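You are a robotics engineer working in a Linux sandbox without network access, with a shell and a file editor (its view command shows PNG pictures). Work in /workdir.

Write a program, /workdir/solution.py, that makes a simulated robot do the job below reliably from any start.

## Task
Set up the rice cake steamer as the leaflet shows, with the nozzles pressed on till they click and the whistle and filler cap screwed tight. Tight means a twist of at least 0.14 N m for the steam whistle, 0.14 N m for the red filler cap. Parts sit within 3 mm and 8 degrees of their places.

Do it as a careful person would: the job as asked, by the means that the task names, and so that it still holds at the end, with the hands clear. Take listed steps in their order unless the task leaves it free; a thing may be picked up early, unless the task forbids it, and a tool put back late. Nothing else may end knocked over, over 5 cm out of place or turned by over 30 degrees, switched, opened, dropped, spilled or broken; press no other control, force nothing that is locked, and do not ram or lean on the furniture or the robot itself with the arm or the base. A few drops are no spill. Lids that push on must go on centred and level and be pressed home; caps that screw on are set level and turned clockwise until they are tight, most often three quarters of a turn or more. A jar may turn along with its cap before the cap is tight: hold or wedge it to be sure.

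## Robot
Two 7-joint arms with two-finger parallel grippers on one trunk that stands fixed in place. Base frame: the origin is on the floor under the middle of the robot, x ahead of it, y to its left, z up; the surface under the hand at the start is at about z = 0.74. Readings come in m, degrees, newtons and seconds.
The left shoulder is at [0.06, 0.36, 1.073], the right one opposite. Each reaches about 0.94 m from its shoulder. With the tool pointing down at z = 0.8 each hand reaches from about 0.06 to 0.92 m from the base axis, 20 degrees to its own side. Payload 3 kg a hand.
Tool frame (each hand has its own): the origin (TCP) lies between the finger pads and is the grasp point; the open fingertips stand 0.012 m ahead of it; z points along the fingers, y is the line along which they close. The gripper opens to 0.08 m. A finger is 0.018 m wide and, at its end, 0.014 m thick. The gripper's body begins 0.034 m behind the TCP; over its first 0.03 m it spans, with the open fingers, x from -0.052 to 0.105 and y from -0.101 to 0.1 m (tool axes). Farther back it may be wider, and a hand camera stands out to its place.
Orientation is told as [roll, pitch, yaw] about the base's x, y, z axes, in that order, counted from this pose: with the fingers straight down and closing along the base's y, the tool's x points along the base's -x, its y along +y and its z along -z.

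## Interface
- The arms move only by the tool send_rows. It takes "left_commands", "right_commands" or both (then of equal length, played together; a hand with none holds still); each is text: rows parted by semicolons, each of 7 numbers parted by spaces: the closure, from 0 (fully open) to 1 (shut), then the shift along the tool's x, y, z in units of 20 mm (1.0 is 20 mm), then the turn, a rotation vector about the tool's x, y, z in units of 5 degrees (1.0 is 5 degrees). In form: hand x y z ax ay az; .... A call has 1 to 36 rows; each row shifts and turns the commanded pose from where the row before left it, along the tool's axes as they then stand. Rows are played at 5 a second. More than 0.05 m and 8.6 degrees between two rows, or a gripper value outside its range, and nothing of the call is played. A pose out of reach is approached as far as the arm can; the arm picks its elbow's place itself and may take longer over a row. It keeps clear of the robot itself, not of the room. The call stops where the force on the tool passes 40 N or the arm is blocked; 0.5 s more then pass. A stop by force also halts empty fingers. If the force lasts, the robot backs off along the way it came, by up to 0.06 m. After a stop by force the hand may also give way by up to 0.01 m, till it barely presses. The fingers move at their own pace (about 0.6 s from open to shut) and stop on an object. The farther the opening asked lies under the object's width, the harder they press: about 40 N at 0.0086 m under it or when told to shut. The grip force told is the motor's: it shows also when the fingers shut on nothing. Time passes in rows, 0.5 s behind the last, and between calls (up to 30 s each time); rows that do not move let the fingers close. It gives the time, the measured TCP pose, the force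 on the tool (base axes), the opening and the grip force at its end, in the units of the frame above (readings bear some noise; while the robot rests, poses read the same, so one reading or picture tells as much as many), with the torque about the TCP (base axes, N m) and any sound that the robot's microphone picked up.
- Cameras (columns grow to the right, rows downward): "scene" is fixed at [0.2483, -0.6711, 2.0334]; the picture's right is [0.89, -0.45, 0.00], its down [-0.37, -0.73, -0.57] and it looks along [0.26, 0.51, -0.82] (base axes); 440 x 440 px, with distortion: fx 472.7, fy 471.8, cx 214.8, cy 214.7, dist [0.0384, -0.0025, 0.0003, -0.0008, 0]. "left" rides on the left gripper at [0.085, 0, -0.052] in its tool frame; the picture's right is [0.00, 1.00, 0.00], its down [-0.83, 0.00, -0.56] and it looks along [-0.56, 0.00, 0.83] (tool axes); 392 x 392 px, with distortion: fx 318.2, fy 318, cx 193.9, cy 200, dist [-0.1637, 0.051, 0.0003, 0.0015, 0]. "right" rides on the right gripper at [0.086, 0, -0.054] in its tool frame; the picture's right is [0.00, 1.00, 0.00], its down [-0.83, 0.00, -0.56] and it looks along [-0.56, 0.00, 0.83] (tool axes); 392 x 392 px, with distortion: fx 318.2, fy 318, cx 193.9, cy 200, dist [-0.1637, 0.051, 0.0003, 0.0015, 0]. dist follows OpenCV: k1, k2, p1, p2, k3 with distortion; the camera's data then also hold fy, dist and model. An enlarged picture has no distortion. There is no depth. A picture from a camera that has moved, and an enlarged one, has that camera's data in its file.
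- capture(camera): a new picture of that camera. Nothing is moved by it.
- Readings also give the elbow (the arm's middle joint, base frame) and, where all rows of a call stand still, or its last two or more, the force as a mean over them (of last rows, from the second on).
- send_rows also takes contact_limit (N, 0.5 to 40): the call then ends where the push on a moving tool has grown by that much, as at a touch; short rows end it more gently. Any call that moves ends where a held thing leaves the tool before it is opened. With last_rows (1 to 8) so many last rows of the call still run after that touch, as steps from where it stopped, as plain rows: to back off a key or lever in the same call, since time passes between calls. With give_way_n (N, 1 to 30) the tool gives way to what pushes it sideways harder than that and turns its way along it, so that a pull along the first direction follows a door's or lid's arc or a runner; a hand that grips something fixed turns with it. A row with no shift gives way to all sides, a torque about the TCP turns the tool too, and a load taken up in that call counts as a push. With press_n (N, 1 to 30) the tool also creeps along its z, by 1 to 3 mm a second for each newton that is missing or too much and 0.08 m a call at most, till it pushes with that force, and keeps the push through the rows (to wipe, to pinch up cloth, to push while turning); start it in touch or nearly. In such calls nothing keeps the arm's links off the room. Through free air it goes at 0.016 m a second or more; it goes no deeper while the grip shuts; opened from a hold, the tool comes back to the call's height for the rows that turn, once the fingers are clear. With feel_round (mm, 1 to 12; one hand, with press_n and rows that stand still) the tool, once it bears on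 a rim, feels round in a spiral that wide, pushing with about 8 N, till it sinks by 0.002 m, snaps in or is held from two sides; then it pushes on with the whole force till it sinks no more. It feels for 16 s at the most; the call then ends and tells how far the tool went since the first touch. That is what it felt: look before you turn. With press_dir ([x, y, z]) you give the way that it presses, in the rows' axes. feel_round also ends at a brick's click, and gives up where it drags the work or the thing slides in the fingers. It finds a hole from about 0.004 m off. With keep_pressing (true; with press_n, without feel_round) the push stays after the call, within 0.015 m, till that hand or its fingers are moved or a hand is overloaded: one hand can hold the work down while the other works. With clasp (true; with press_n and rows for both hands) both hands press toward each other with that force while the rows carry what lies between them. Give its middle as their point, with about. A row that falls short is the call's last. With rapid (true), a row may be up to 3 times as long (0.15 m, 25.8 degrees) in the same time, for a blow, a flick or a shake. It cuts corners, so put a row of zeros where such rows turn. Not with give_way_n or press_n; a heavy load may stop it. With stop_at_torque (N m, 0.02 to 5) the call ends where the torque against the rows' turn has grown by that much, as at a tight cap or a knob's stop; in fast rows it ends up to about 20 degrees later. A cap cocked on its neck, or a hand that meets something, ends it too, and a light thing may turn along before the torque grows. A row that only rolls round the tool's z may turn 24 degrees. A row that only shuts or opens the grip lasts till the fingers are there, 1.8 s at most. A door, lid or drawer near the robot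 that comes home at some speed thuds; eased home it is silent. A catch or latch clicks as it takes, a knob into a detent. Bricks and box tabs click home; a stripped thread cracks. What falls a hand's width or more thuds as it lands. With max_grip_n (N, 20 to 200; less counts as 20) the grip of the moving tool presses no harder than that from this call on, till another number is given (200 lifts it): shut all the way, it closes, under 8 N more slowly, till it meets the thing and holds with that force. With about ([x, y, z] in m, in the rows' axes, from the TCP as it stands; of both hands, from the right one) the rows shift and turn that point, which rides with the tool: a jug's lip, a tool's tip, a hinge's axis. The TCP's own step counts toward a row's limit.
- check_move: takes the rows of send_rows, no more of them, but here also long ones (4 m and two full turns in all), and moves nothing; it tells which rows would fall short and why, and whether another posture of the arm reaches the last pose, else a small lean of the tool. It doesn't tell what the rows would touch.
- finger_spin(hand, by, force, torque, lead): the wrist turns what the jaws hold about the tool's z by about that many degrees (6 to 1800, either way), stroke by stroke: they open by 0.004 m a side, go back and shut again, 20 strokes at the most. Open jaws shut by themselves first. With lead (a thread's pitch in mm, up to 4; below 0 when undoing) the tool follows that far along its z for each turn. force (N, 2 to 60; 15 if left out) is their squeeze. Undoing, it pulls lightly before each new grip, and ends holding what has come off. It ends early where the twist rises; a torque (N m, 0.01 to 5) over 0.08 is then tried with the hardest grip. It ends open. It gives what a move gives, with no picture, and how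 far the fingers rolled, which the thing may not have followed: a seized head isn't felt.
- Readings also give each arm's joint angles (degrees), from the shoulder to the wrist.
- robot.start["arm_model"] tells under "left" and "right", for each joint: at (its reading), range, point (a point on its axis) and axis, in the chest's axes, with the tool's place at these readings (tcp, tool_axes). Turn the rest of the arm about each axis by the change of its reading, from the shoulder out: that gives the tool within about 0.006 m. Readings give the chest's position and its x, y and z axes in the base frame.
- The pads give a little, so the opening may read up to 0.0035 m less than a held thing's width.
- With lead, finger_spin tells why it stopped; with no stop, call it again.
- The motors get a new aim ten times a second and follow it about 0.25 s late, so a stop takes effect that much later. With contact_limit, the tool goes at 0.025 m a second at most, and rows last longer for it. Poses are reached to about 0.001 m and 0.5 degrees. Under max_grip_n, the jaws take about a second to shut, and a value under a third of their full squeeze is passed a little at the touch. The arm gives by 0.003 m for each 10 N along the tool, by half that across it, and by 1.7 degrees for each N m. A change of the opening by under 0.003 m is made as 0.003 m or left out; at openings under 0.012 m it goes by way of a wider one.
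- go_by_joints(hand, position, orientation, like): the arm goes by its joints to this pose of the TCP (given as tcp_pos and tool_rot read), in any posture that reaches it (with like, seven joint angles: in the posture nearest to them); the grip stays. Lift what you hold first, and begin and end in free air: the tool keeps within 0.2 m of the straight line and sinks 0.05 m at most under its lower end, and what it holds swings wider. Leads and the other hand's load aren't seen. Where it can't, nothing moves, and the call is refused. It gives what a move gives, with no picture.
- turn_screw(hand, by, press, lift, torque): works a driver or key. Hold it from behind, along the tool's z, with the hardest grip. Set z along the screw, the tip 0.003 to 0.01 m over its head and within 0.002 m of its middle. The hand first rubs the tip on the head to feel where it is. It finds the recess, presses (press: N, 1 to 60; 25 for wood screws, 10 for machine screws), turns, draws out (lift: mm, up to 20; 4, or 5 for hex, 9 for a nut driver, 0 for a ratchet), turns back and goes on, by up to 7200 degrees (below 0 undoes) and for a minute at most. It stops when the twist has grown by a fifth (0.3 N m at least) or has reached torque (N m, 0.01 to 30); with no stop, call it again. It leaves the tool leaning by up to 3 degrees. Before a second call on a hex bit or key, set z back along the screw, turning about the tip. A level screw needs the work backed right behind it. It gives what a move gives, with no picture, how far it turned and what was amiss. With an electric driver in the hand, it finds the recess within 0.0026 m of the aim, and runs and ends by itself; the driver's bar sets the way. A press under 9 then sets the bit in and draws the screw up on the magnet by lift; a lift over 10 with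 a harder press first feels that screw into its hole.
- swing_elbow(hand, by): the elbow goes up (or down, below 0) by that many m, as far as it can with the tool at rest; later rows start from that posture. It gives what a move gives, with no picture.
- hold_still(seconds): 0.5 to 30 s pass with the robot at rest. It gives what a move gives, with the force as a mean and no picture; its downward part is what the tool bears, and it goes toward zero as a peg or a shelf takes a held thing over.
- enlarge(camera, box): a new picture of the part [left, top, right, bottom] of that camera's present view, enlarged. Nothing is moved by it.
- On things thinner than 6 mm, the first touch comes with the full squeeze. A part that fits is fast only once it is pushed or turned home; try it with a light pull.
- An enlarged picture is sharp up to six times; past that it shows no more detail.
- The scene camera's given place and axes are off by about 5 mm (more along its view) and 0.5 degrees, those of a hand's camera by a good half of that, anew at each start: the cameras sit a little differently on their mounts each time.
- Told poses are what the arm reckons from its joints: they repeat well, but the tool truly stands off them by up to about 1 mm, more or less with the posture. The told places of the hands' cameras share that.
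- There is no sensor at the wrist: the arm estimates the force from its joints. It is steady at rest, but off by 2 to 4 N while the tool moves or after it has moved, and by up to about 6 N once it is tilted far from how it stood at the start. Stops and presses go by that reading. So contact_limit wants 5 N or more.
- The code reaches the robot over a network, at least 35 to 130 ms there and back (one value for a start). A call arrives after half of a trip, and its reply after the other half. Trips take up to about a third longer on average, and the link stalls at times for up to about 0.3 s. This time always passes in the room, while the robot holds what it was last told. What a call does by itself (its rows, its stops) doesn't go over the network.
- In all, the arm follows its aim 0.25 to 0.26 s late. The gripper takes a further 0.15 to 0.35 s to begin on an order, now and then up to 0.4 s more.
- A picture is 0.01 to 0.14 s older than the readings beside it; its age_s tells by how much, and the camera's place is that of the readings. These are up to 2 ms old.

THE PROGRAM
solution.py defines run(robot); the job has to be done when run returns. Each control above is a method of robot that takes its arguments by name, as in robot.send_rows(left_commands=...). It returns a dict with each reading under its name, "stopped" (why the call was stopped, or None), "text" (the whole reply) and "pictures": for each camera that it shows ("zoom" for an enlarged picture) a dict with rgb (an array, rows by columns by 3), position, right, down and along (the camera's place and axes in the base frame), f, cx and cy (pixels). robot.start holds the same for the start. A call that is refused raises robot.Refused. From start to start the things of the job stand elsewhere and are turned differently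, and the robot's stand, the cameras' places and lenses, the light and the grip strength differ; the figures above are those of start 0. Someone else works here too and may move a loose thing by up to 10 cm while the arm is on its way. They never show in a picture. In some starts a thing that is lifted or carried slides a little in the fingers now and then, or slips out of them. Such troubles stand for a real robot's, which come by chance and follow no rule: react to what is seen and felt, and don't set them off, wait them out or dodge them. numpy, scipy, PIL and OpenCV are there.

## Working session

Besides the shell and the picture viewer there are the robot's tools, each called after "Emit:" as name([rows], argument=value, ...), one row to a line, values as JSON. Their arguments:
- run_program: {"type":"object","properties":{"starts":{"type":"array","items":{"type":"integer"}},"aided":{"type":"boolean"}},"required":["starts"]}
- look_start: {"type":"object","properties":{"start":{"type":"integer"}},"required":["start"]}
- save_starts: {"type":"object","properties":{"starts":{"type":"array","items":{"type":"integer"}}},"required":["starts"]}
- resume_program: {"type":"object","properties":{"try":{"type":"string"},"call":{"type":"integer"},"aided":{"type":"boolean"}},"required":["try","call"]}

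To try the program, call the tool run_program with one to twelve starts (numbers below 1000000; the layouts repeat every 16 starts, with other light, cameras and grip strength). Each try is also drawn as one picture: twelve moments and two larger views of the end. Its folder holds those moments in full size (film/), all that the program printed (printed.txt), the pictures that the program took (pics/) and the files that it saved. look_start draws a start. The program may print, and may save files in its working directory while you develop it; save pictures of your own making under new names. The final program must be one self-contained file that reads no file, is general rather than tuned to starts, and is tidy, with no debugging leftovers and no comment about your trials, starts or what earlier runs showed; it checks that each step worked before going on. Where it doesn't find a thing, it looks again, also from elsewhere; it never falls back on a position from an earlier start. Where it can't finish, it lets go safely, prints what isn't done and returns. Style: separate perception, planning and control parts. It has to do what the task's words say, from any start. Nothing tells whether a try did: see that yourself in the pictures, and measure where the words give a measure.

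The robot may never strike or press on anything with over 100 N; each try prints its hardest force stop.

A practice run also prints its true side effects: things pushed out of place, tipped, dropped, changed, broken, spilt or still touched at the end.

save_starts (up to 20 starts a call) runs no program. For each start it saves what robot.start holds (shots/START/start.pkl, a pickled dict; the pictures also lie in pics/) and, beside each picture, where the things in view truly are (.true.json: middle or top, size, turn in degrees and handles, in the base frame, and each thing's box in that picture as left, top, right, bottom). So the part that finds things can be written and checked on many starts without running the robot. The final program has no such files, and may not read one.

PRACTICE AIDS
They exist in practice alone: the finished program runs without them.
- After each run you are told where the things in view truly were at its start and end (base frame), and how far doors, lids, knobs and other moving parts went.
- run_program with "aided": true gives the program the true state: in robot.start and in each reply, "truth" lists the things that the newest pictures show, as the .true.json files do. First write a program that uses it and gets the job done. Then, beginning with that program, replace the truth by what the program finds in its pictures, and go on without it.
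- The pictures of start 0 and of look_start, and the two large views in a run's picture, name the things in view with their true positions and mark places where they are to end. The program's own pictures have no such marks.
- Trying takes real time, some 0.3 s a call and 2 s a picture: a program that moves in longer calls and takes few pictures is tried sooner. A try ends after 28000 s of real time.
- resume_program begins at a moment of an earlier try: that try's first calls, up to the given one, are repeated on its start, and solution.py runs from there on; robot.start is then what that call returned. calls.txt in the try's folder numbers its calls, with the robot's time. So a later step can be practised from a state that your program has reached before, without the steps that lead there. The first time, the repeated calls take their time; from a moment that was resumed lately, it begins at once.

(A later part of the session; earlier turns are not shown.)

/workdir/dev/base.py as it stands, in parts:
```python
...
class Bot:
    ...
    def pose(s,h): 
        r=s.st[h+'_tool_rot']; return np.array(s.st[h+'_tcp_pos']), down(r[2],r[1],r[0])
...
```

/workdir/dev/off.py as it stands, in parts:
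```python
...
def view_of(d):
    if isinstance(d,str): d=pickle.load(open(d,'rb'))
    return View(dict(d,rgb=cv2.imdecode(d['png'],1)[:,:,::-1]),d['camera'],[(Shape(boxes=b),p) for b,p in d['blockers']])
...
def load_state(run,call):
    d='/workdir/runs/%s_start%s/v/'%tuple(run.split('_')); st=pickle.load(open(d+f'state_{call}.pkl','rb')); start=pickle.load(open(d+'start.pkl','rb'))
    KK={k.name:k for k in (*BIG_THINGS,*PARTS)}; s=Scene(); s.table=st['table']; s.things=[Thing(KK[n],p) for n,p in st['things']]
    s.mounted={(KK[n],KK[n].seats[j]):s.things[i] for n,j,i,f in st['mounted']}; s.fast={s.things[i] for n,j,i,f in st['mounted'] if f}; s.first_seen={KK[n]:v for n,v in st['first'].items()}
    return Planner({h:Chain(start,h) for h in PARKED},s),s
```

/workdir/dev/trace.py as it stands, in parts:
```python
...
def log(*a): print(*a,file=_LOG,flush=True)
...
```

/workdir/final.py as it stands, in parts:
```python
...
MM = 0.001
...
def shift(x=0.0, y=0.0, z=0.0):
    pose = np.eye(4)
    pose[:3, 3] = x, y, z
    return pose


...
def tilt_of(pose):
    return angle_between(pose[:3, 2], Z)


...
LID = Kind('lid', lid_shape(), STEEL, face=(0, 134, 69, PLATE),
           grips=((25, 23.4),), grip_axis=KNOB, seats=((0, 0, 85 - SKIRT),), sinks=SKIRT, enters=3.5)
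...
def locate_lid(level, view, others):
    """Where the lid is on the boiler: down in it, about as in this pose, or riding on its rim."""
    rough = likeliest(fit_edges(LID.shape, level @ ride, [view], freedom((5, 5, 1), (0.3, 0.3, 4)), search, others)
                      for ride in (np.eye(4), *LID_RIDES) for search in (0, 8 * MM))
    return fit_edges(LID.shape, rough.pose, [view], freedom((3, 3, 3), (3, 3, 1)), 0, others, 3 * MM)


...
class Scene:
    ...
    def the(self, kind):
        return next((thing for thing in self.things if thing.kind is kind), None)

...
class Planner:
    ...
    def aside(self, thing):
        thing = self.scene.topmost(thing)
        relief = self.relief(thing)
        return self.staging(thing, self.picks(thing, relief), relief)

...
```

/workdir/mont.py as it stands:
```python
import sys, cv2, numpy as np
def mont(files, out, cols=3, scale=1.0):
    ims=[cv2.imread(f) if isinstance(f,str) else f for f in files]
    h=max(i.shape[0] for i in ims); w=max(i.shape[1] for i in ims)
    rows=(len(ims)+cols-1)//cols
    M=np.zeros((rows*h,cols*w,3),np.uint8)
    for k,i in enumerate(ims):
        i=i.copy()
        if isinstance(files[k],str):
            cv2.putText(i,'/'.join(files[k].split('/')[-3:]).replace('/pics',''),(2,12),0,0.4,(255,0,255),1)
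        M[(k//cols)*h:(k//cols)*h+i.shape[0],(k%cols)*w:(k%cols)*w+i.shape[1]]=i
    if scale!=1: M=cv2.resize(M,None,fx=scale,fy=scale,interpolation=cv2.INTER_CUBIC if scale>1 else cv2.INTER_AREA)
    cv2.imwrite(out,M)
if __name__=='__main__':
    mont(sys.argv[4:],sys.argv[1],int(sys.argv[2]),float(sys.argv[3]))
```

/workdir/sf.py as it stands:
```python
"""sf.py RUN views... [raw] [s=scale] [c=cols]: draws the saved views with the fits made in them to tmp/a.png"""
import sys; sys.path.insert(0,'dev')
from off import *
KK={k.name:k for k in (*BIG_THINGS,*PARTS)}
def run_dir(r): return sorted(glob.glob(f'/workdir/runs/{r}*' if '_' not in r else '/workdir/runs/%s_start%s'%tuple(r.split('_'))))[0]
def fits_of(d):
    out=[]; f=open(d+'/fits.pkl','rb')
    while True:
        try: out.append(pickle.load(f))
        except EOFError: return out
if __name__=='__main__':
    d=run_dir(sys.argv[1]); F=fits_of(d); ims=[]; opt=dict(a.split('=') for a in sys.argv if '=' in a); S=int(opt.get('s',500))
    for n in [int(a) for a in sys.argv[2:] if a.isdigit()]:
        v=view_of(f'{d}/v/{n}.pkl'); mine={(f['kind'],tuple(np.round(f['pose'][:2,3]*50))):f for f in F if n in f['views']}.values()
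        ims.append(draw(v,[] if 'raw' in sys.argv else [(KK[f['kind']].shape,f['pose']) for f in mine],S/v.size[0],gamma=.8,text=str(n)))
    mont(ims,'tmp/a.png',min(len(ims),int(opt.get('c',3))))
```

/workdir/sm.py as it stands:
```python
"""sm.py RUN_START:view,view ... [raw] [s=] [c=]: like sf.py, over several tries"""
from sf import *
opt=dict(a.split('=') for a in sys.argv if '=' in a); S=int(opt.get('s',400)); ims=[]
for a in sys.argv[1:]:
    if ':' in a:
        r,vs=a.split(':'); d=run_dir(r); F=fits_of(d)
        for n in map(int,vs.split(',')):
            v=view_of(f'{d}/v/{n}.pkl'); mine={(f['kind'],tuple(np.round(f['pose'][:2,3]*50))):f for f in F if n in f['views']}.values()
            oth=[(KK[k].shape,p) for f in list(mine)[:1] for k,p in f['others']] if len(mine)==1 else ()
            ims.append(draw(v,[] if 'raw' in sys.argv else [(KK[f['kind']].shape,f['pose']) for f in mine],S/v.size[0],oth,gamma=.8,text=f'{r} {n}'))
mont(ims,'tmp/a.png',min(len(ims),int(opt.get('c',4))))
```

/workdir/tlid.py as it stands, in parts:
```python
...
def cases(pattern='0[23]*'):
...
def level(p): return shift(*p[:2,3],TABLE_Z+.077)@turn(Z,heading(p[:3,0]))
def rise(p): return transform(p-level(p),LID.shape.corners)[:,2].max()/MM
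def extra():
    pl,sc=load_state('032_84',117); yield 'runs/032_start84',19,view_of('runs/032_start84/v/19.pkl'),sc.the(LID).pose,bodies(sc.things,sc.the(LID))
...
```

View /workdir/runs/037_start95/film.png

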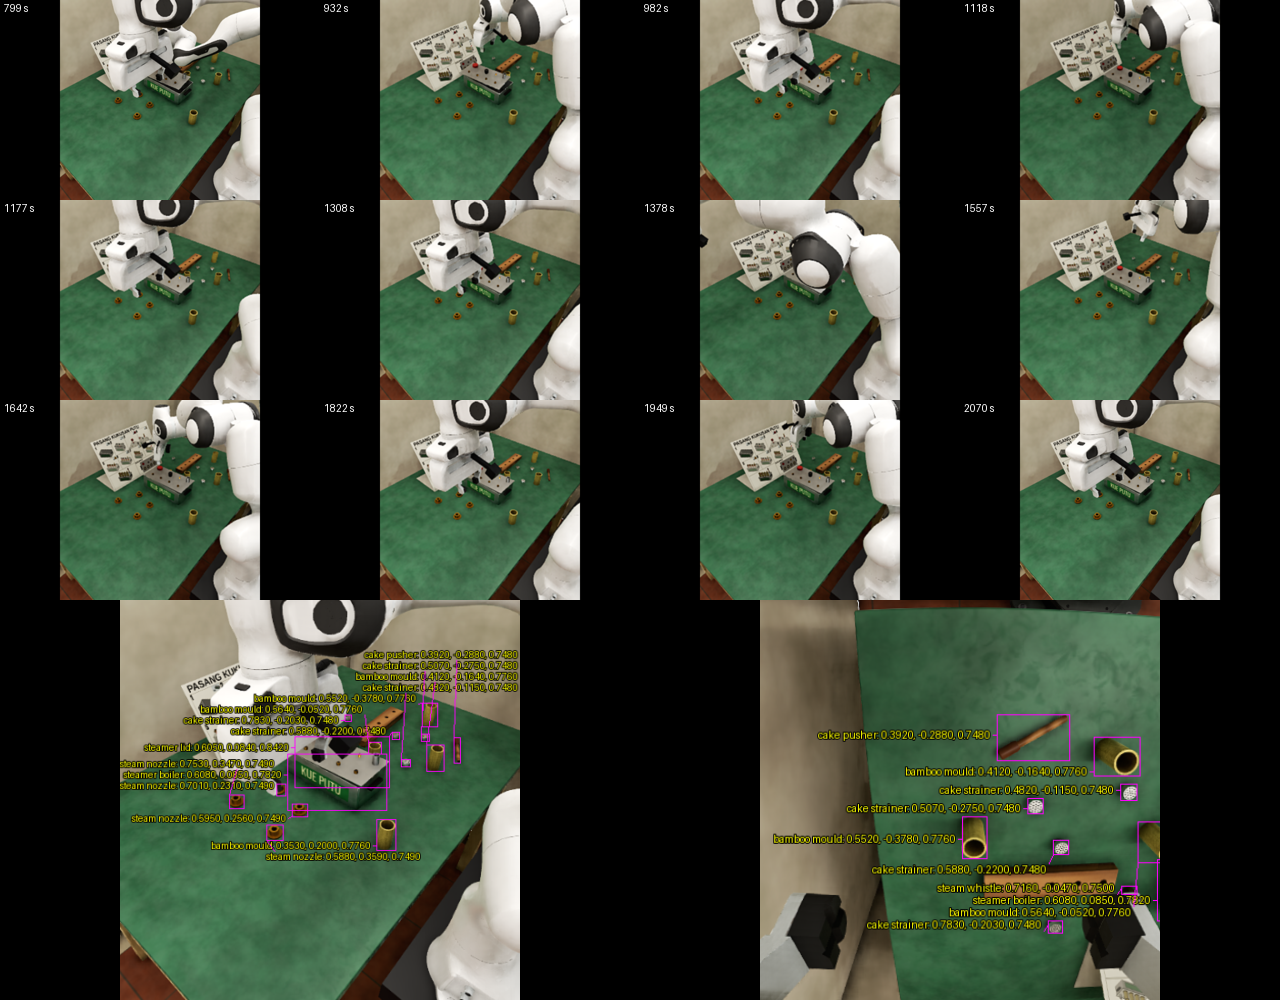

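```bash
cd /workdir && for d in runs/02[4-9]* runs/03*; do grep -A5 "INSERT lid" $d/log.txt 2>/dev/null | grep -E "INSERT lid|locate lid" | head -2 | tr '\n' ' ' | sed "s|^|${d:5} |" | cut -c1-170; echo; done | grep INSERT
```

```text
027_start64 INSERT lid True [0.7 0.1 1.0](0.2 -0.3 0.2) lean0     locate lid [17] s0.82 n283 [-0.2 0.1 0.7](-0.1 0.1 0.2) 
027_start65 INSERT lid True [0.3 0.1 0.7](-0.2 -0.3 0.1) lean8     locate lid [17] s0.88 n274 [0.1 -0.0 0.7](-0.0 -0.2 0.2) 
027_start66 INSERT lid True [0.4 -0.1 0.7](0.1 -0.1 0.1) lean1     locate lid [17] s0.87 n259 [0.4 -0.2 0.7](0.1 0.1 0.1) 
027_start67 INSERT lid True [0.5 0.0 0.7](0.2 -0.1 0.2) lean0     locate lid [17] s0.87 n261 [0.3 -0.2 0.6](-0.1 -0.0 0.0) 
027_start68 INSERT lid True [0.3 -0.5 0.7](0.0 0.0 -0.2) lean8     locate lid [17] s0.88 n283 [0.1 -0.2 1.1](0.2 0.0 -0.1) 
027_start69 INSERT lid True [0.1 0.1 0.7](0.0 0.0 0.0) lean1     locate lid [17] s0.87 n262 [0.2 -0.3 0.5](-0.0 0.2 0.1) 
027_start70 INSERT lid True [0.4 -0.2 1.0](0.3 -0.2 0.2) lean0     locate lid [17] s0.86 n350 [-0.4 0.2 0.8](-0.1 -0.0 0.4) 
027_start71 INSERT lid True [0.3 -0.1 0.4](0.0 0.3 0.1) lean0     locate lid [17] s0.87 n286 [-0.2 -0.2 0.2](-0.3 -0.2 0.1) 
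029_start49 INSERT lid True [0.4 0.5 0.9](-0.1 0.0 0.1) lean9     locate lid [23] s0.82 n345 [-0.2 -0.9 0.5](-0.4 -0.2 0.3) 
029_start66 INSERT lid True [0.2 -0.3 1.2](-0.1 -0.2 -0.0) lean0     locate lid [35] s0.88 n259 [0.1 0.2 0.9](-0.2 0.1 0.1) 
030_start72 INSERT lid True [0.4 -0.6 0.7](-0.1 -0.0 -0.0) lean0     locate lid [34] s0.88 n253 [0.1 0.5 0.8](-0.1 0.2 0.1) 
030_start73 INSERT lid True [0.5 0.1 0.3](0.1 -0.1 0.1) lean0     locate lid [17] s0.88 n241 [0.8 0.1 0.2](-0.1 -0.2 0.1) 
030_start74 INSERT lid True [0.3 0.2 1.1](-0.1 -0.0 -0.1) lean0     locate lid [17] s0.88 n241 [0.2 -0.5 0.9](0.1 0.2 0.1) 
030_start76 INSERT lid True [-0.2 0.1 0.8](-0.1 0.1 0.1) lean0     locate lid [17] s0.88 n248 [-0.2 -0.3 0.6](-0.1 0.2 0.1) 
030_start77 INSERT lid True [0.5 -0.2 0.5](0.4 -0.2 -0.2) lean8     locate lid [17] s0.83 n333 [0.1 0.2 0.2](0.0 0.4 -0.2) 
030_start79 INSERT lid True [0.3 0.1 0.6](0.1 -0.2 -0.0) lean0     locate lid [17] s0.85 n258 [0.6 0.3 0.3](0.0 -0.3 0.2) 
030_start91 INSERT lid True [1.0 -0.1 0.4](0.0 -0.3 0.1) lean0     locate lid [17] s0.86 n245 [0.1 0.2 0.6](-0.2 -0.1 0.2) 
030_start94 INSERT lid True [0.3 -0.2 0.7](0.2 0.0 -0.1) lean0     locate lid [17] s0.85 n282 [-0.1 0.7 0.6](-0.1 0.0 -0.1) 
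031_start80 INSERT lid True [0.4 0.1 1.8](-0.1 0.0 -0.3) lean1     locate lid [17] s0.83 n294 [-0.1 0.4 1.0](-0.1 0.1 -0.3) 
031_start81 INSERT lid True [-0.3 -0.7 0.5](-0.3 0.2 -0.1) lean8     locate lid [32] s0.88 n368 [-0.2 -0.2 0.2](-0.1 0.0 0.0) 
031_start82 INSERT lid True [-0.3 0.1 0.6](0.1 0.0 0.1) lean0     locate lid [17] s0.87 n262 [0.2 -0.3 0.6](-0.0 0.3 0.1) 
031_start83 INSERT lid True [0.2 0.5 0.4](0.1 -0.1 0.1) lean0     locate lid [17] s0.86 n258 [0.1 -0.3 0.4](0.0 0.1 0.1) 
031_start84 INSERT lid False [0.5 0.0 6.9](0.1 -0.0 -0.3) lean8 INSERT lid True [-0.0 0.6 1.7](0.1 0.1 -0.1) lean2 
031_start85 INSERT lid True [0.3 -0.1 0.7](-0.0 0.1 0.1) lean0     locate lid [17] s0.89 n246 [0.0 -0.3 0.5](-0.3 0.0 0.2) 
031_start86 INSERT lid True [0.0 -0.7 1.3](0.2 0.2 0.3) lean1     locate lid [17] s0.85 n351 [-0.3 0.3 0.8](-0.1 0.1 0.3) 
031_start88 INSERT lid True [1.0 -0.2 0.6](-0.2 0.1 0.0) lean1     locate lid [17] s0.84 n299 [-0.9 -0.6 0.5](-0.2 -0.1 -0.0) 
032_start84 INSERT lid True [0.6 -0.3 0.6](0.0 0.2 0.1) lean8     locate lid [9] s0.88 n285 [-0.1 -0.2 0.7](0.2 0.0 0.2) 
033_start81 INSERT lid False [-2.0 0.2 7.8](-0.2 -0.0 -0.4) lean9 INSERT lid True [0.8 -0.1 0.7](-0.0 -0.3 0.1) lean8 
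033_start84 INSERT lid False [-1.1 -0.6 7.3](0.0 -0.1 0.3) lean8 INSERT lid True [0.6 -0.0 0.6](-0.1 -0.1 0.2) lean8 
033_start86 INSERT lid False [-0.4 3.4 6.6](0.5 0.2 4.1) lean0 INSERT lid True [0.5 -0.3 0.9](0.2 -0.1 0.1) lean0 
034_start87 INSERT lid True [0.1 -0.1 0.8](-0.2 0.4 -0.0) lean1     locate lid [17] s0.84 n284 [-0.2 -0.2 1.0](-0.2 -0.2 -0.1) 
034_start89 INSERT lid True [0.2 -0.0 0.6](-0.0 0.2 0.2) lean0     locate lid [17] s0.88 n259 [0.3 0.1 0.2](-0.3 0.0 0.2) 
034_start90 INSERT lid True [0.7 -0.0 0.7](-0.0 -0.1 0.2) lean1     locate lid [17] s0.88 n251 [0.3 -0.1 0.9](0.0 0.1 0.3) 
034_start92 INSERT lid True [0.6 -0.3 0.5](0.2 0.1 -0.3) lean1     locate lid [17] s0.88 n246 [0.1 -0.4 0.4](-0.3 0.3 -0.3) 
034_start93 INSERT lid True [0.6 -0.0 0.7](0.4 -0.2 -0.1) lean8     locate lid [17] s0.80 n332 [0.1 0.5 0.7](0.1 -0.0 -0.2) 
034_start95 INSERT lid True [0.3 -0.1 0.8](-0.1 -0.1 -0.1) lean1     locate lid [17] s0.87 n255 [0.3 -0.3 0.7](-0.1 0.2 -0.0) 
034_start96 INSERT lid True [0.2 -0.1 0.4](-0.0 -0.2 0.1) lean0     locate lid [17] s0.84 n289 [0.1 0.3 0.5](-0.2 0.2 0.1) 
034_start97 INSERT lid True [0.9 -0.0 0.8](0.1 0.0 0.0) lean8     locate lid [17] s0.88 n264 [-0.4 -0.6 0.5](-0.2 0.1 0.0) 
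035_start95 INSERT lid True [2.5 2.9 -3.1](-0.0 -0.3 1.7) lean1     locate lid [25] s0.70 n245 [0.3 -0.1 -2.3](-0.4 0.2 -0.0) 
037_start95 INSERT lid True [0.3 1.3 2.0](0.1 0.1 0.2) lean1     locate lid [25] s0.71 n256 [-0.0 -0.4 1.9](-0.3 1.8 0.3) 
```

```bash
cd /workdir && export OMP_NUM_THREADS=1 OPENBLAS_NUM_THREADS=1 && python3 sm.py 037_95:25,44,84,126 raw s=450 c=2
```

```text
(no output)
```

View /workdir/tmp/a.png

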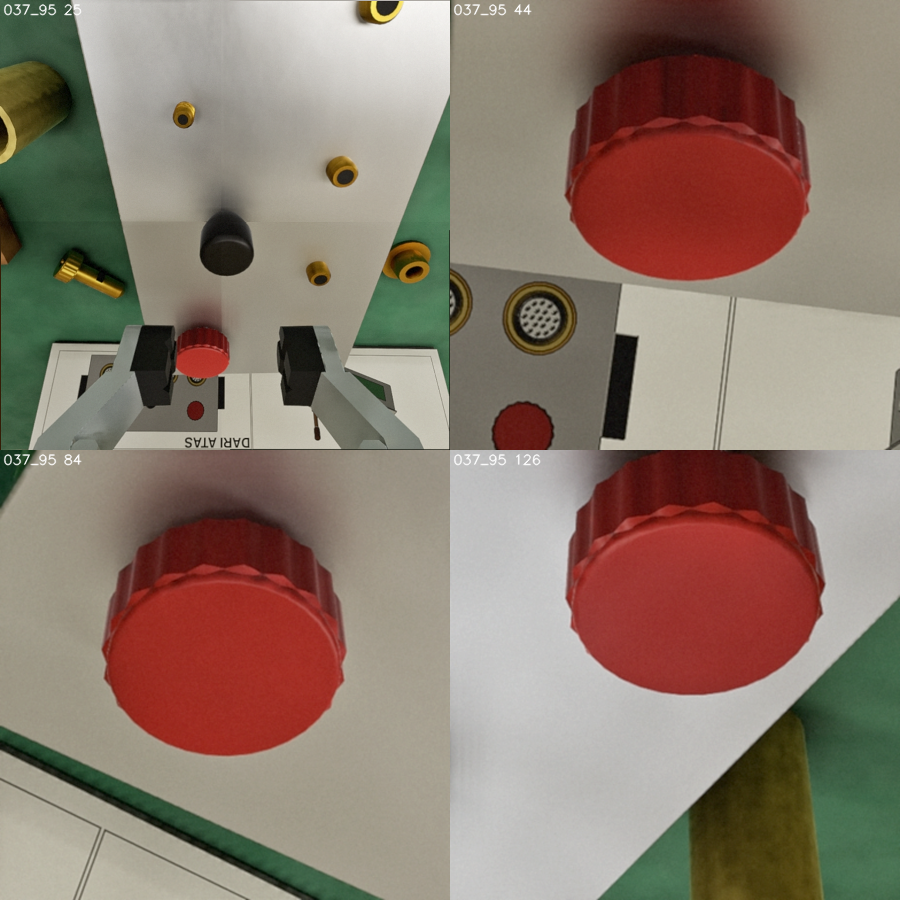

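```bash
cd /workdir && cat tlid.py; cat src/20_view.py | sed -n 120,202p
```

```text
"""tlid.py: repeats locate_lid on the recorded review views"""
from sf import *
def cases(pattern='0[23]*'):
    for d in sorted(glob.glob('runs/'+pattern)):
        try: F=fits_of(d)
        except Exception: continue
        last=-9
        for f in F:
            if f['fn']=='seated' and f['caller'].startswith('review'):
                n=f['views'][0]
                if n>last+3:
                    o=dict(f['others'])
                    for m in range(n-1,n-4,-1):
                        v=view_of(f'{d}/v/{m}.pkl')
                        if v.focal<700 and v.size[0]>700: break
                    else: continue
                    yield d,m,v,o['lid'],[(KK[k].shape,p) for k,p in f['others'] if k!='lid']+[(KK[f['kind']].shape,f['pose'])]*f['caller'].endswith('+')
                last=n
def level(p): return shift(*p[:2,3],TABLE_Z+.077)@turn(Z,heading(p[:3,0]))
def rise(p): return transform(p-level(p),LID.shape.corners)[:,2].max()/MM
def extra():
    pl,sc=load_state('032_84',117); yield 'runs/032_start84',19,view_of('runs/032_start84/v/19.pkl'),sc.the(LID).pose,bodies(sc.things,sc.the(LID))
if __name__=='__main__':
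    out=[]
    for d,m,v,p,others in [*extra(),*cases()]:
        fit=locate_lid(level(p),v,others); out.append((rise(fit.pose),d[5:],m,'s%.2f n%d'%(fit.support,fit.count),'dz %.1f'%((fit.pose[2,3]-.817)/MM),np.degrees(difference(inverse(level(fit.pose))@fit.pose,np.eye(4))[3:5]).round(1)))
    print(out[0]); out.sort(key=lambda o:o[0]); print(len(out),np.round([o[0] for o in out],1))
    for o in out[-10:]: print(o)
        spread = max(2 * blur / self.pixel, 1.0)
        peaks = np.where(local_peaks(contrast), np.tanh((contrast / 4) ** 2) + contrast / 20, 0).astype(np.float32)
        score = cv2.dilate(peaks, np.ones((1, 2 * int(spread / 2) + 1), np.uint8))
        score = cv2.GaussianBlur(score, (2 * int(2 * spread) + 1, 1), spread / 2)
        index = np.clip(np.rint((across - offsets[0]) * 2).astype(int), 0, len(offsets) - 1)
        scores = score[np.arange(len(pixels)), index].sum(1)
        return scores * (1 + dottedness(self.shape, pose, self.view, shifts)) if self.shape.dots else scores

    def matches(self, pose, slack):
        """For each edge point the offset (pixels) of the likeliest edge near it, and that edge's contrast."""
        width = max(slack / self.pixel, 1.5)
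        offsets, contrast = self.contrast(pose, width + 0.5)
        liking = np.where(local_peaks(contrast) & (contrast > self.LEAST_CONTRAST), contrast, 0)
        best = (liking * np.exp(-(offsets / width) ** 2)).argmax(1).clip(1, len(offsets) - 2)
        rows = np.arange(len(best))
        before, peak, after = (contrast[rows, best + k] for k in (-1, 0, 1))
        fine = np.clip(0.25 * (after - before) / np.maximum(2 * peak - before - after, 1e-6), -0.25, 0.25)
        return offsets[best] + fine, liking[rows, best]


def local_peaks(values):
    peaks = np.zeros(values.shape, bool)
    peaks[:, 1:-1] = (values[:, 1:-1] >= values[:, :-2]) & (values[:, 1:-1] > values[:, 2:])
    return peaks


@dataclass
class Fit:
    pose: np.ndarray
    support: float = 0.0    # the share of the expected edge points that the pictures show
    count: int = 0          # the number of expected edge points


def likeliest(fits):
    return max(fits, key=lambda fit: fit.support)


def freedom(shifts=(0, 0, 0), turns=(0, 0, 0), axes=np.eye(3)):
    """How far a pose may be off along (mm) and about (degrees) the axes: one column for each way."""
    both = np.kron(np.eye(2), axes) * np.r_[np.multiply(shifts, MM), np.radians(turns)]
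    return both[:, length(both.T) > 0]


def fit_edges(shape, guess, views, ways, search=0.0, others=(), slack=1.5 * MM):
    """Moves the body from the guess, within the ways that it is free in, until its edges lie on the pictures'.

    With search, it first tries all shifts up to that size along the first two ways.
    """
    def traced(pose):
        return [t for t in (Trace(shape, pose, view, others) for view in views) if len(t.points) > 3]

    def posed(amounts):
        return nudged(guess @ shift(*shape.middle), ways @ amounts) @ shift(*-shape.middle)

    amounts = np.zeros(ways.shape[1])
    traces = traced(guess)
    if search and traces:
        steps = np.linspace(-search, search, 2 * int(np.clip(search / (0.5 * MM), 3, 15)) + 1)
        grid = np.array(list(itertools.product(steps, steps))) / length(ways.T[:2])
        scores = sum(t.shift_scores(guess, grid @ ways[:3, :2].T, steps[1] - steps[0]) for t in traces)
        amounts[:2] = grid[scores.argmax()]
        traces = traced(posed(amounts))
    if not traces:
        return Fit(guess)
    for width in slack * np.array([1, 1, 0.7, 0.5, 0.35, 0.3]):
        pose = posed(amounts)
        tried = [posed(amounts + 1e-3 * step) for step in np.eye(len(amounts))]
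        normal, pull = np.eye(len(amounts)), -amounts
        for trace in traces:
            offsets, contrast = trace.matches(pose, width)
            pixels, normals = trace.pixels(pose), trace.normals(pose)
            slopes = np.array([np.einsum('ij,ij->i', trace.pixels(p) - pixels, normals) for p in tried]).T * 1e3
            tolerance = max(0.5 * width / trace.pixel, 0.7)
            noise = max(0.3 * MM / trace.pixel, 1.0)
            weights = np.tanh((contrast / 4) ** 2) / (1 + (offsets / tolerance) ** 2) / noise ** 2
            normal = normal + slopes.T @ (weights[:, None] * slopes)
            pull = pull + slopes.T @ (weights * offsets)
        amounts = amounts + np.linalg.solve(normal, pull)
    pose, hits = posed(amounts), []
    for trace in traces:
        offsets, contrast = trace.matches(pose, 0.5 * MM)
        hits.extend((contrast > 0) & (np.abs(offsets) < max(0.45 * MM / trace.pixel, 1.0)))
    return Fit(pose, float(np.mean(hits)), len(hits))
```

```bash
cd /workdir && export OMP_NUM_THREADS=1 OPENBLAS_NUM_THREADS=1 && cat > t39.py <<'EOF'
from tlid import *
def checks():
    for d in sorted(glob.glob('runs/0[23]*')):
        try: F=fits_of(d)
        except Exception: continue
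        prev=None
        for f in F:
            if f['fn']=='locate' and f['kind']=='lid' and len(f['views'])==1 and f['caller']=='sight' and prev and prev['fn']=='locate_held' and prev['kind']=='lid':
                yield d,f['views'][0],view_of(f"{d}/v/{f['views'][0]}.pkl"),f['guess'],[(KK[k].shape,p) for k,p in f['others']]
            prev=f
which=sys.argv[1]
out=[]
for d,m,v,p,others in (checks() if which=='c' else [*extra(),*cases()]):
    fit=locate_lid(level(p),v,others); out.append((round(tilt_of(fit.pose),2),round(rise(fit.pose),1),d[5:],m,'s%.2f n%d'%(fit.support,fit.count),'dz %.1f'%((fit.pose[2,3]-.817)/MM)))
out.sort(); print(which,len(out),[o[0] for o in out])
for o in out[-9:]: print(o)
EOF
(python3 t39.py c > tmp/o1.txt 2>&1 &) ; timeout 550 python3 t39.py r > tmp/o2.txt 2>&1; cat tmp/o1.txt tmp/o2.txt | sed 's/np.float64//g' | cut -c1-900
```

```text
c 61 [(0.12), (0.12), (0.13), (0.13), (0.13), (0.13), (0.15), (0.16), (0.16), (0.16), (0.16), (0.17), (0.19), (0.19), (0.2), (0.2), (0.21), (0.22), (0.22), (0.23), (0.23), (0.23), (0.24), (0.24), (0.24), (0.24), (0.25), (0.25), (0.25), (0.25), (0.25), (0.26), (0.27), (0.27), (0.27), (0.27), (0.27), (0.28), (0.28), (0.28), (0.29), (0.29), (0.31), (0.31), (0.31), (0.32), (0.33), (0.33), (0.33), (0.34), (0.34), (0.34), (0.34), (0.34), (0.35), (0.35), (0.38), (0.4), (0.4), (0.41), (1.49)]
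((0.34), (0.9), '027_start64', 17, 's0.82 n282', 'dz 0.0')
((0.34), (1.2), '022_start75', 17, 's0.88 n249', 'dz 0.4')
((0.35), (-0.3), '022_start61', 17, 's0.89 n259', 'dz -1.1')
((0.35), (0.1), '034_start89', 17, 's0.88 n260', 'dz -0.8')
((0.38), (1.1), '022_start63', 17, 's0.87 n246', 'dz 0.4')
((0.4), (0.4), '030_start77', 17, 's0.85 n335', 'dz -0.6')
((0.4), (0.8), '035_start95', 25, 's0.71 n201', 'dz -0.0')
((0.41), (0.8), '034_start95', 17, 's0.88 n255', 'dz -0.1')
((1.49), (8.1), '037_start95', 25, 's0.68 n242', 'dz 4.2')
r 228 [(0.02), (0.03), (0.04), (0.04), (0.05), (0.05), (0.06), (0.06), (0.06), (0.08), (0.08), (0.08), (0.09), (0.1), (0.1), (0.11), (0.11), (0.11), (0.11), (0.11), (0.11), (0.11), (0.11), (0.11), (0.12), (0.12), (0.12), (0.12), (0.13), (0.13), (0.13), (0.13), (0.13), (0.13), (0.14), (0.14), (0.14), (0.14), (0.14), (0.14), (0.14), (0.14), (0.14), (0.15), (0.15), (0.15), (0.15), (0.15), (0.16), (0.16), (0.16), (0.17), (0.17), (0.17), (0.17), (0.17), (0.17), (0.17), (0.17), (0.17), (0.17), (0.17), (0.17), (0.18), (0.18), (0.18), (0.18), (0.18), (0.19), (0.19), (0.19), (0.19), (0.19), (0.19), (0.2), (0.2), (0.2), (0.2), (0.21), (0.21), (0.21), (0.21), (0.21), (0.22), (0.22), (0.22), (0.22), (0.22), (0.22), (0.22), (0.22), (0.23), (0.23), (0.23), (0.23), (0.23), (0.23), (0.24), (0.24), (0.24), (0.24), (0.24), (0.25), (0.25), (0.25), (0.25), (0.25), (0.25), (0.25), (0.25), (0.25), (0.26), (0.
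((1.02), (5.7), '032_start84', 19, 's0.74 n468', 'dz 3.0')
((3.21), (10.1), '022_start60', 130, 's0.78 n450', 'dz 5.5')
((3.27), (9.5), '022_start60', 94, 's0.81 n451', 'dz 4.9')
((3.3), (10.0), '022_start60', 73, 's0.77 n451', 'dz 5.5')
((3.34), (10.1), '022_start60', 166, 's0.79 n449', 'dz 5.3')
((3.34), (10.2), '022_start60', 151, 's0.78 n451', 'dz 5.5')
((3.38), (9.8), '022_start60', 42, 's0.84 n423', 'dz 5.1')
((3.43), (9.8), '022_start60', 109, 's0.77 n451', 'dz 5.0')
((3.63), (8.5), '026_start60', 18, 's0.89 n421', 'dz 3.5')
```

```bash
cd /workdir && cat src/40_reach.py | sed -n 60,155p; grep -n "def load_state" -A14 dev/off.py
```

```text
        balls.append((wrist + tools[:, :3, 3] - 0.207 * tools[:, :3, 2]) / 2)
        return angles, np.stack(balls, 1)

    def between(self, start, end, step=0.045, turn_step=8.0):
        """Poses along a straight line, turning the way round that the wrist can follow."""
        (lean0, yaw0), (lean1, yaw1) = self.lean_and_yaw(start), self.lean_and_yaw(end)
        turned = abs(yaw1 - yaw0) + np.degrees(length(lean1 - lean0))
        count = 1 + int(max(length(end[:3, 3] - start[:3, 3]) / step, turned / turn_step))
        return [nudged(turn(Z, yaw0 + s * (yaw1 - yaw0)) @ FINGERS_DOWN,
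                       np.r_[start[:3, 3] + s * (end[:3, 3] - start[:3, 3]), lean0 + s * (lean1 - lean0)])
                for s in np.arange(1, count + 1) / count]


class Relief:
    """The heights of all that stands on the table. What lies over them can be reached from straight above."""
    CORNER, CELLS = np.array([-0.1, -1.0]), (1400, 2100)
    MARGINS = (1, 2, 4, 7, 12)      # mm of room to the side, as the cells are 1 mm wide

    def __init__(self, table, things):
        heights = np.full(self.CELLS, 1000, np.int16)
        cv2.fillConvexPoly(heights, self.polygon(table), 0)
        cv2.polylines(heights, [self.polygon(table)], True, 0, 260)
        heights[:int((table[:, 0].min() - self.CORNER[0]) / MM)] = 0
        hulls = [transform(thing.pose, hull) for thing in things for hull in thing.kind.shape.hulls]
        for hull in sorted(hulls, key=lambda hull: hull[:, 2].max()):
            cv2.fillConvexPoly(heights, self.polygon(hull), round((hull[:, 2].max() - TABLE_Z) / MM))
        self.table = table
        self.layers = [cv2.dilate(heights, disc(margin)) for margin in self.MARGINS]

    def polygon(self, points):
        return cv2.convexHull(np.int32(np.rint((points[:, :2] - self.CORNER) / MM))[:, ::-1].copy())

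    def height_over(self, points, layer=-1):
        cells = np.clip(np.rint((points[..., :2] - self.CORNER) / MM).astype(int), 0, np.subtract(self.CELLS, 1))
        return points[..., 2] - TABLE_Z - MM * self.layers[layer][cells[..., 0], cells[..., 1]]

    def room(self, points):
        """How many mm the points could go to any side without meeting something."""
        for layer in reversed(range(len(self.MARGINS))):
            points = points[self.height_over(points, layer) < 0]
            if not len(points):
                return self.MARGINS[layer]
        return 0

    def free_spots(self, chains, radius, count=5):
        """The best places on the table for a thing of that radius: roomy ones that both arms reach with ease."""
        free = np.uint8(self.layers[0][::10, ::10] == 0)
        free &= cv2.fillConvexPoly(np.zeros_like(free), self.polygon(self.table) // 10, 1)
        room = cv2.distanceTransform(free, cv2.DIST_L2, 5) * 10 * MM
        places = self.CORNER + np.stack(np.indices(room.shape), -1) * 10 * MM
        arms = sum(np.abs(length(places - chain.shoulder[:2]) - 0.53) < 0.2 for chain in chains)
        worth = (np.minimum(room, radius + 0.1) + 0.1 * places[..., 0] + 0.08 * arms) * (arms > 0) * (room > 0.04)
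        spots = []
        while len(spots) < count and worth.max() > 0:
            spots.append(places.reshape(-1, 2)[worth.argmax()])
            worth[length(places - spots[-1]) < 0.08] = 0
        return spots


@functools.lru_cache(maxsize=32)
def hand_points(opening):
    return np.vstack([Shape(boxes=finger_boxes(opening)).surface(3 * MM), GRIPPER_BODY.surface(9 * MM)])


def arm_points(balls):
    return np.vstack(balls[:, None] + WRIST_BALL)


def pose_costs(chains, relief, poses, openings):
    """How awkward it is for each arm (rows) to bring its hand down to each pose (columns); inf where it can't."""
    costs = np.full((len(chains), len(poses)), np.inf)
    rooms = [relief.room(transform(pose, points[::16])) and relief.room(transform(pose, points))
             for pose, points in zip(poses, map(hand_points, np.broadcast_to(openings, len(poses))))]
    clear = np.flatnonzero(rooms)
    for row, chain in zip(costs, chains) if len(clear) else ():
        for i, angles, balls in zip(clear, *chain.postures(np.array(poses)[clear])):
            spare = min(np.min(angles - chain.low), np.min(chain.high - angles), angles[3] - 25)
            lean = angle_between(poses[i][:3, 2], -Z)
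            apart = length(np.vstack([balls, poses[i][:3, 3]])[:, :2] - chain.other_hand).min()
            if spare > 12 and balls[0, 0] > 0.18 and lean < 76 and apart > 0.22:
                room = min(rooms[i], relief.room(arm_points(balls)))
                row[i] = 12 / room + 25 / spare + lean / 12 if room else np.inf
    return costs


def route(chain, relief, start, end, points, step=0.045):
    """Tool poses up from the start, over all that is between and down to the end, for a tool with these points."""
    across = [start, *chain.between(start, end, step / 3.1, 2.6)]
    needed = [pose[2, 3] + 0.025 - relief.height_over(np.vstack([transform(pose, points), arm_points(balls)])).min()
              for pose, balls in zip(across, chain.postures(np.array(across))[1])]
    needed = np.minimum(needed, TABLE_Z + 0.45)
    needed = np.maximum(maximum_filter1d(needed, 11, mode='nearest'), [pose[2, 3] for pose in across])
    heights = np.minimum(np.maximum.accumulate(needed), np.maximum.accumulate(needed[::-1])[::-1])
    raised = [shift(z=height - pose[2, 3]) @ pose for pose, height in zip(across, heights)]
    stops = [start, *raised[:-1:3], raised[-1], end]
    return [pose for a, b in zip(stops, stops[1:]) if not np.allclose(a, b) for pose in chain.between(a, b, step)]
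33:def load_state(run,call):
34-    d='/workdir/runs/%s_start%s/v/'%tuple(run.split('_')); st=pickle.load(open(d+f'state_{call}.pkl','rb')); start=pickle.load(open(d+'start.pkl','rb'))
35-    KK={k.name:k for k in (*BIG_THINGS,*PARTS)}; s=Scene(); s.table=st['table']; s.things=[Thing(KK[n],p) for n,p in st['things']]
36-    s.mounted={(KK[n],KK[n].seats[j]):s.things[i] for n,j,i,f in st['mounted']}; s.fast={s.things[i] for n,j,i,f in st['mounted'] if f}; s.first_seen={KK[n]:v for n,v in st['first'].items()}
37-    return Planner({h:Chain(start,h) for h in PARKED},s),s
```

```bash
cd /workdir && export OMP_NUM_THREADS=1 OPENBLAS_NUM_THREADS=1 && cat > t40.py <<'EOF'
from sf import *
import re
for run in ['034_87','034_89','034_90','034_92','034_93','034_96','034_97','031_80','031_81','031_82','031_83','030_73']:
    call=[int(m[1]) for l in open(run_dir(run)+'/log.txt') if (m:=re.match(r'STATE (\d+) filler',l))][0]
    pl,sc=load_state(run,call); lid=sc.the(LID); sc.mounted={}; sc.fast=set(); lid.pose=shift(0.01,0.01,0.008)@lid.pose
    t0=time.process_time(); t=pl.aside(lid)
    print(run,t.thing and (np.int32(t.goals[0][:3,3]*1e3),round(tilt_of(t.goals[0])),t.grasp.side,round(t.cost,1)),np.int32(sc.first_seen[LID]*1e3),'%.0fs'%(time.process_time()-t0),flush=True)
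EOF
timeout 500 python3 t40.py
```

```text
034_87 (array([ 350, -169,  740], dtype=int32), 0, 'left', np.float64(2.8)) [815 492 760] 2s
034_89 (array([710, 520, 740], dtype=int32), 0, 'left', np.float64(2.9)) [738 424 760] 3s
034_90 (array([ 319, -150,  740], dtype=int32), 0, 'left', np.float64(2.9)) [818 379 760] 2s
034_92 (array([680, 570, 740], dtype=int32), 0, 'left', np.float64(2.9)) [850 440 760] 2s
034_93 (array([400, 199, 740], dtype=int32), 0, 'right', np.float64(2.8)) [858 340 761] 3s
034_96 (array([ 339, -169,  740], dtype=int32), 0, 'left', np.float64(3.0)) [755 414 761] 3s
034_97 (array([ 400, -130,  740], dtype=int32), 0, 'left', np.float64(2.8)) [840 576 760] 2s
031_80 (array([ 339, -169,  740], dtype=int32), 0, 'left', np.float64(3.0)) [754 416 760] 3s
031_81 (array([ 400, -150,  740], dtype=int32), 0, 'left', np.float64(2.9)) [840 574 760] 2s
031_82 (array([ 350, -160,  740], dtype=int32), 0, 'left', np.float64(3.0)) [700 573 761] 2s
031_83 (array([ 360, -189,  740], dtype=int32), 0, 'left', np.float64(3.0)) [722 598 761] 3s
030_73 (array([710, 520, 740], dtype=int32), 0, 'left', np.float64(2.9)) [738 421 760] 3s
```

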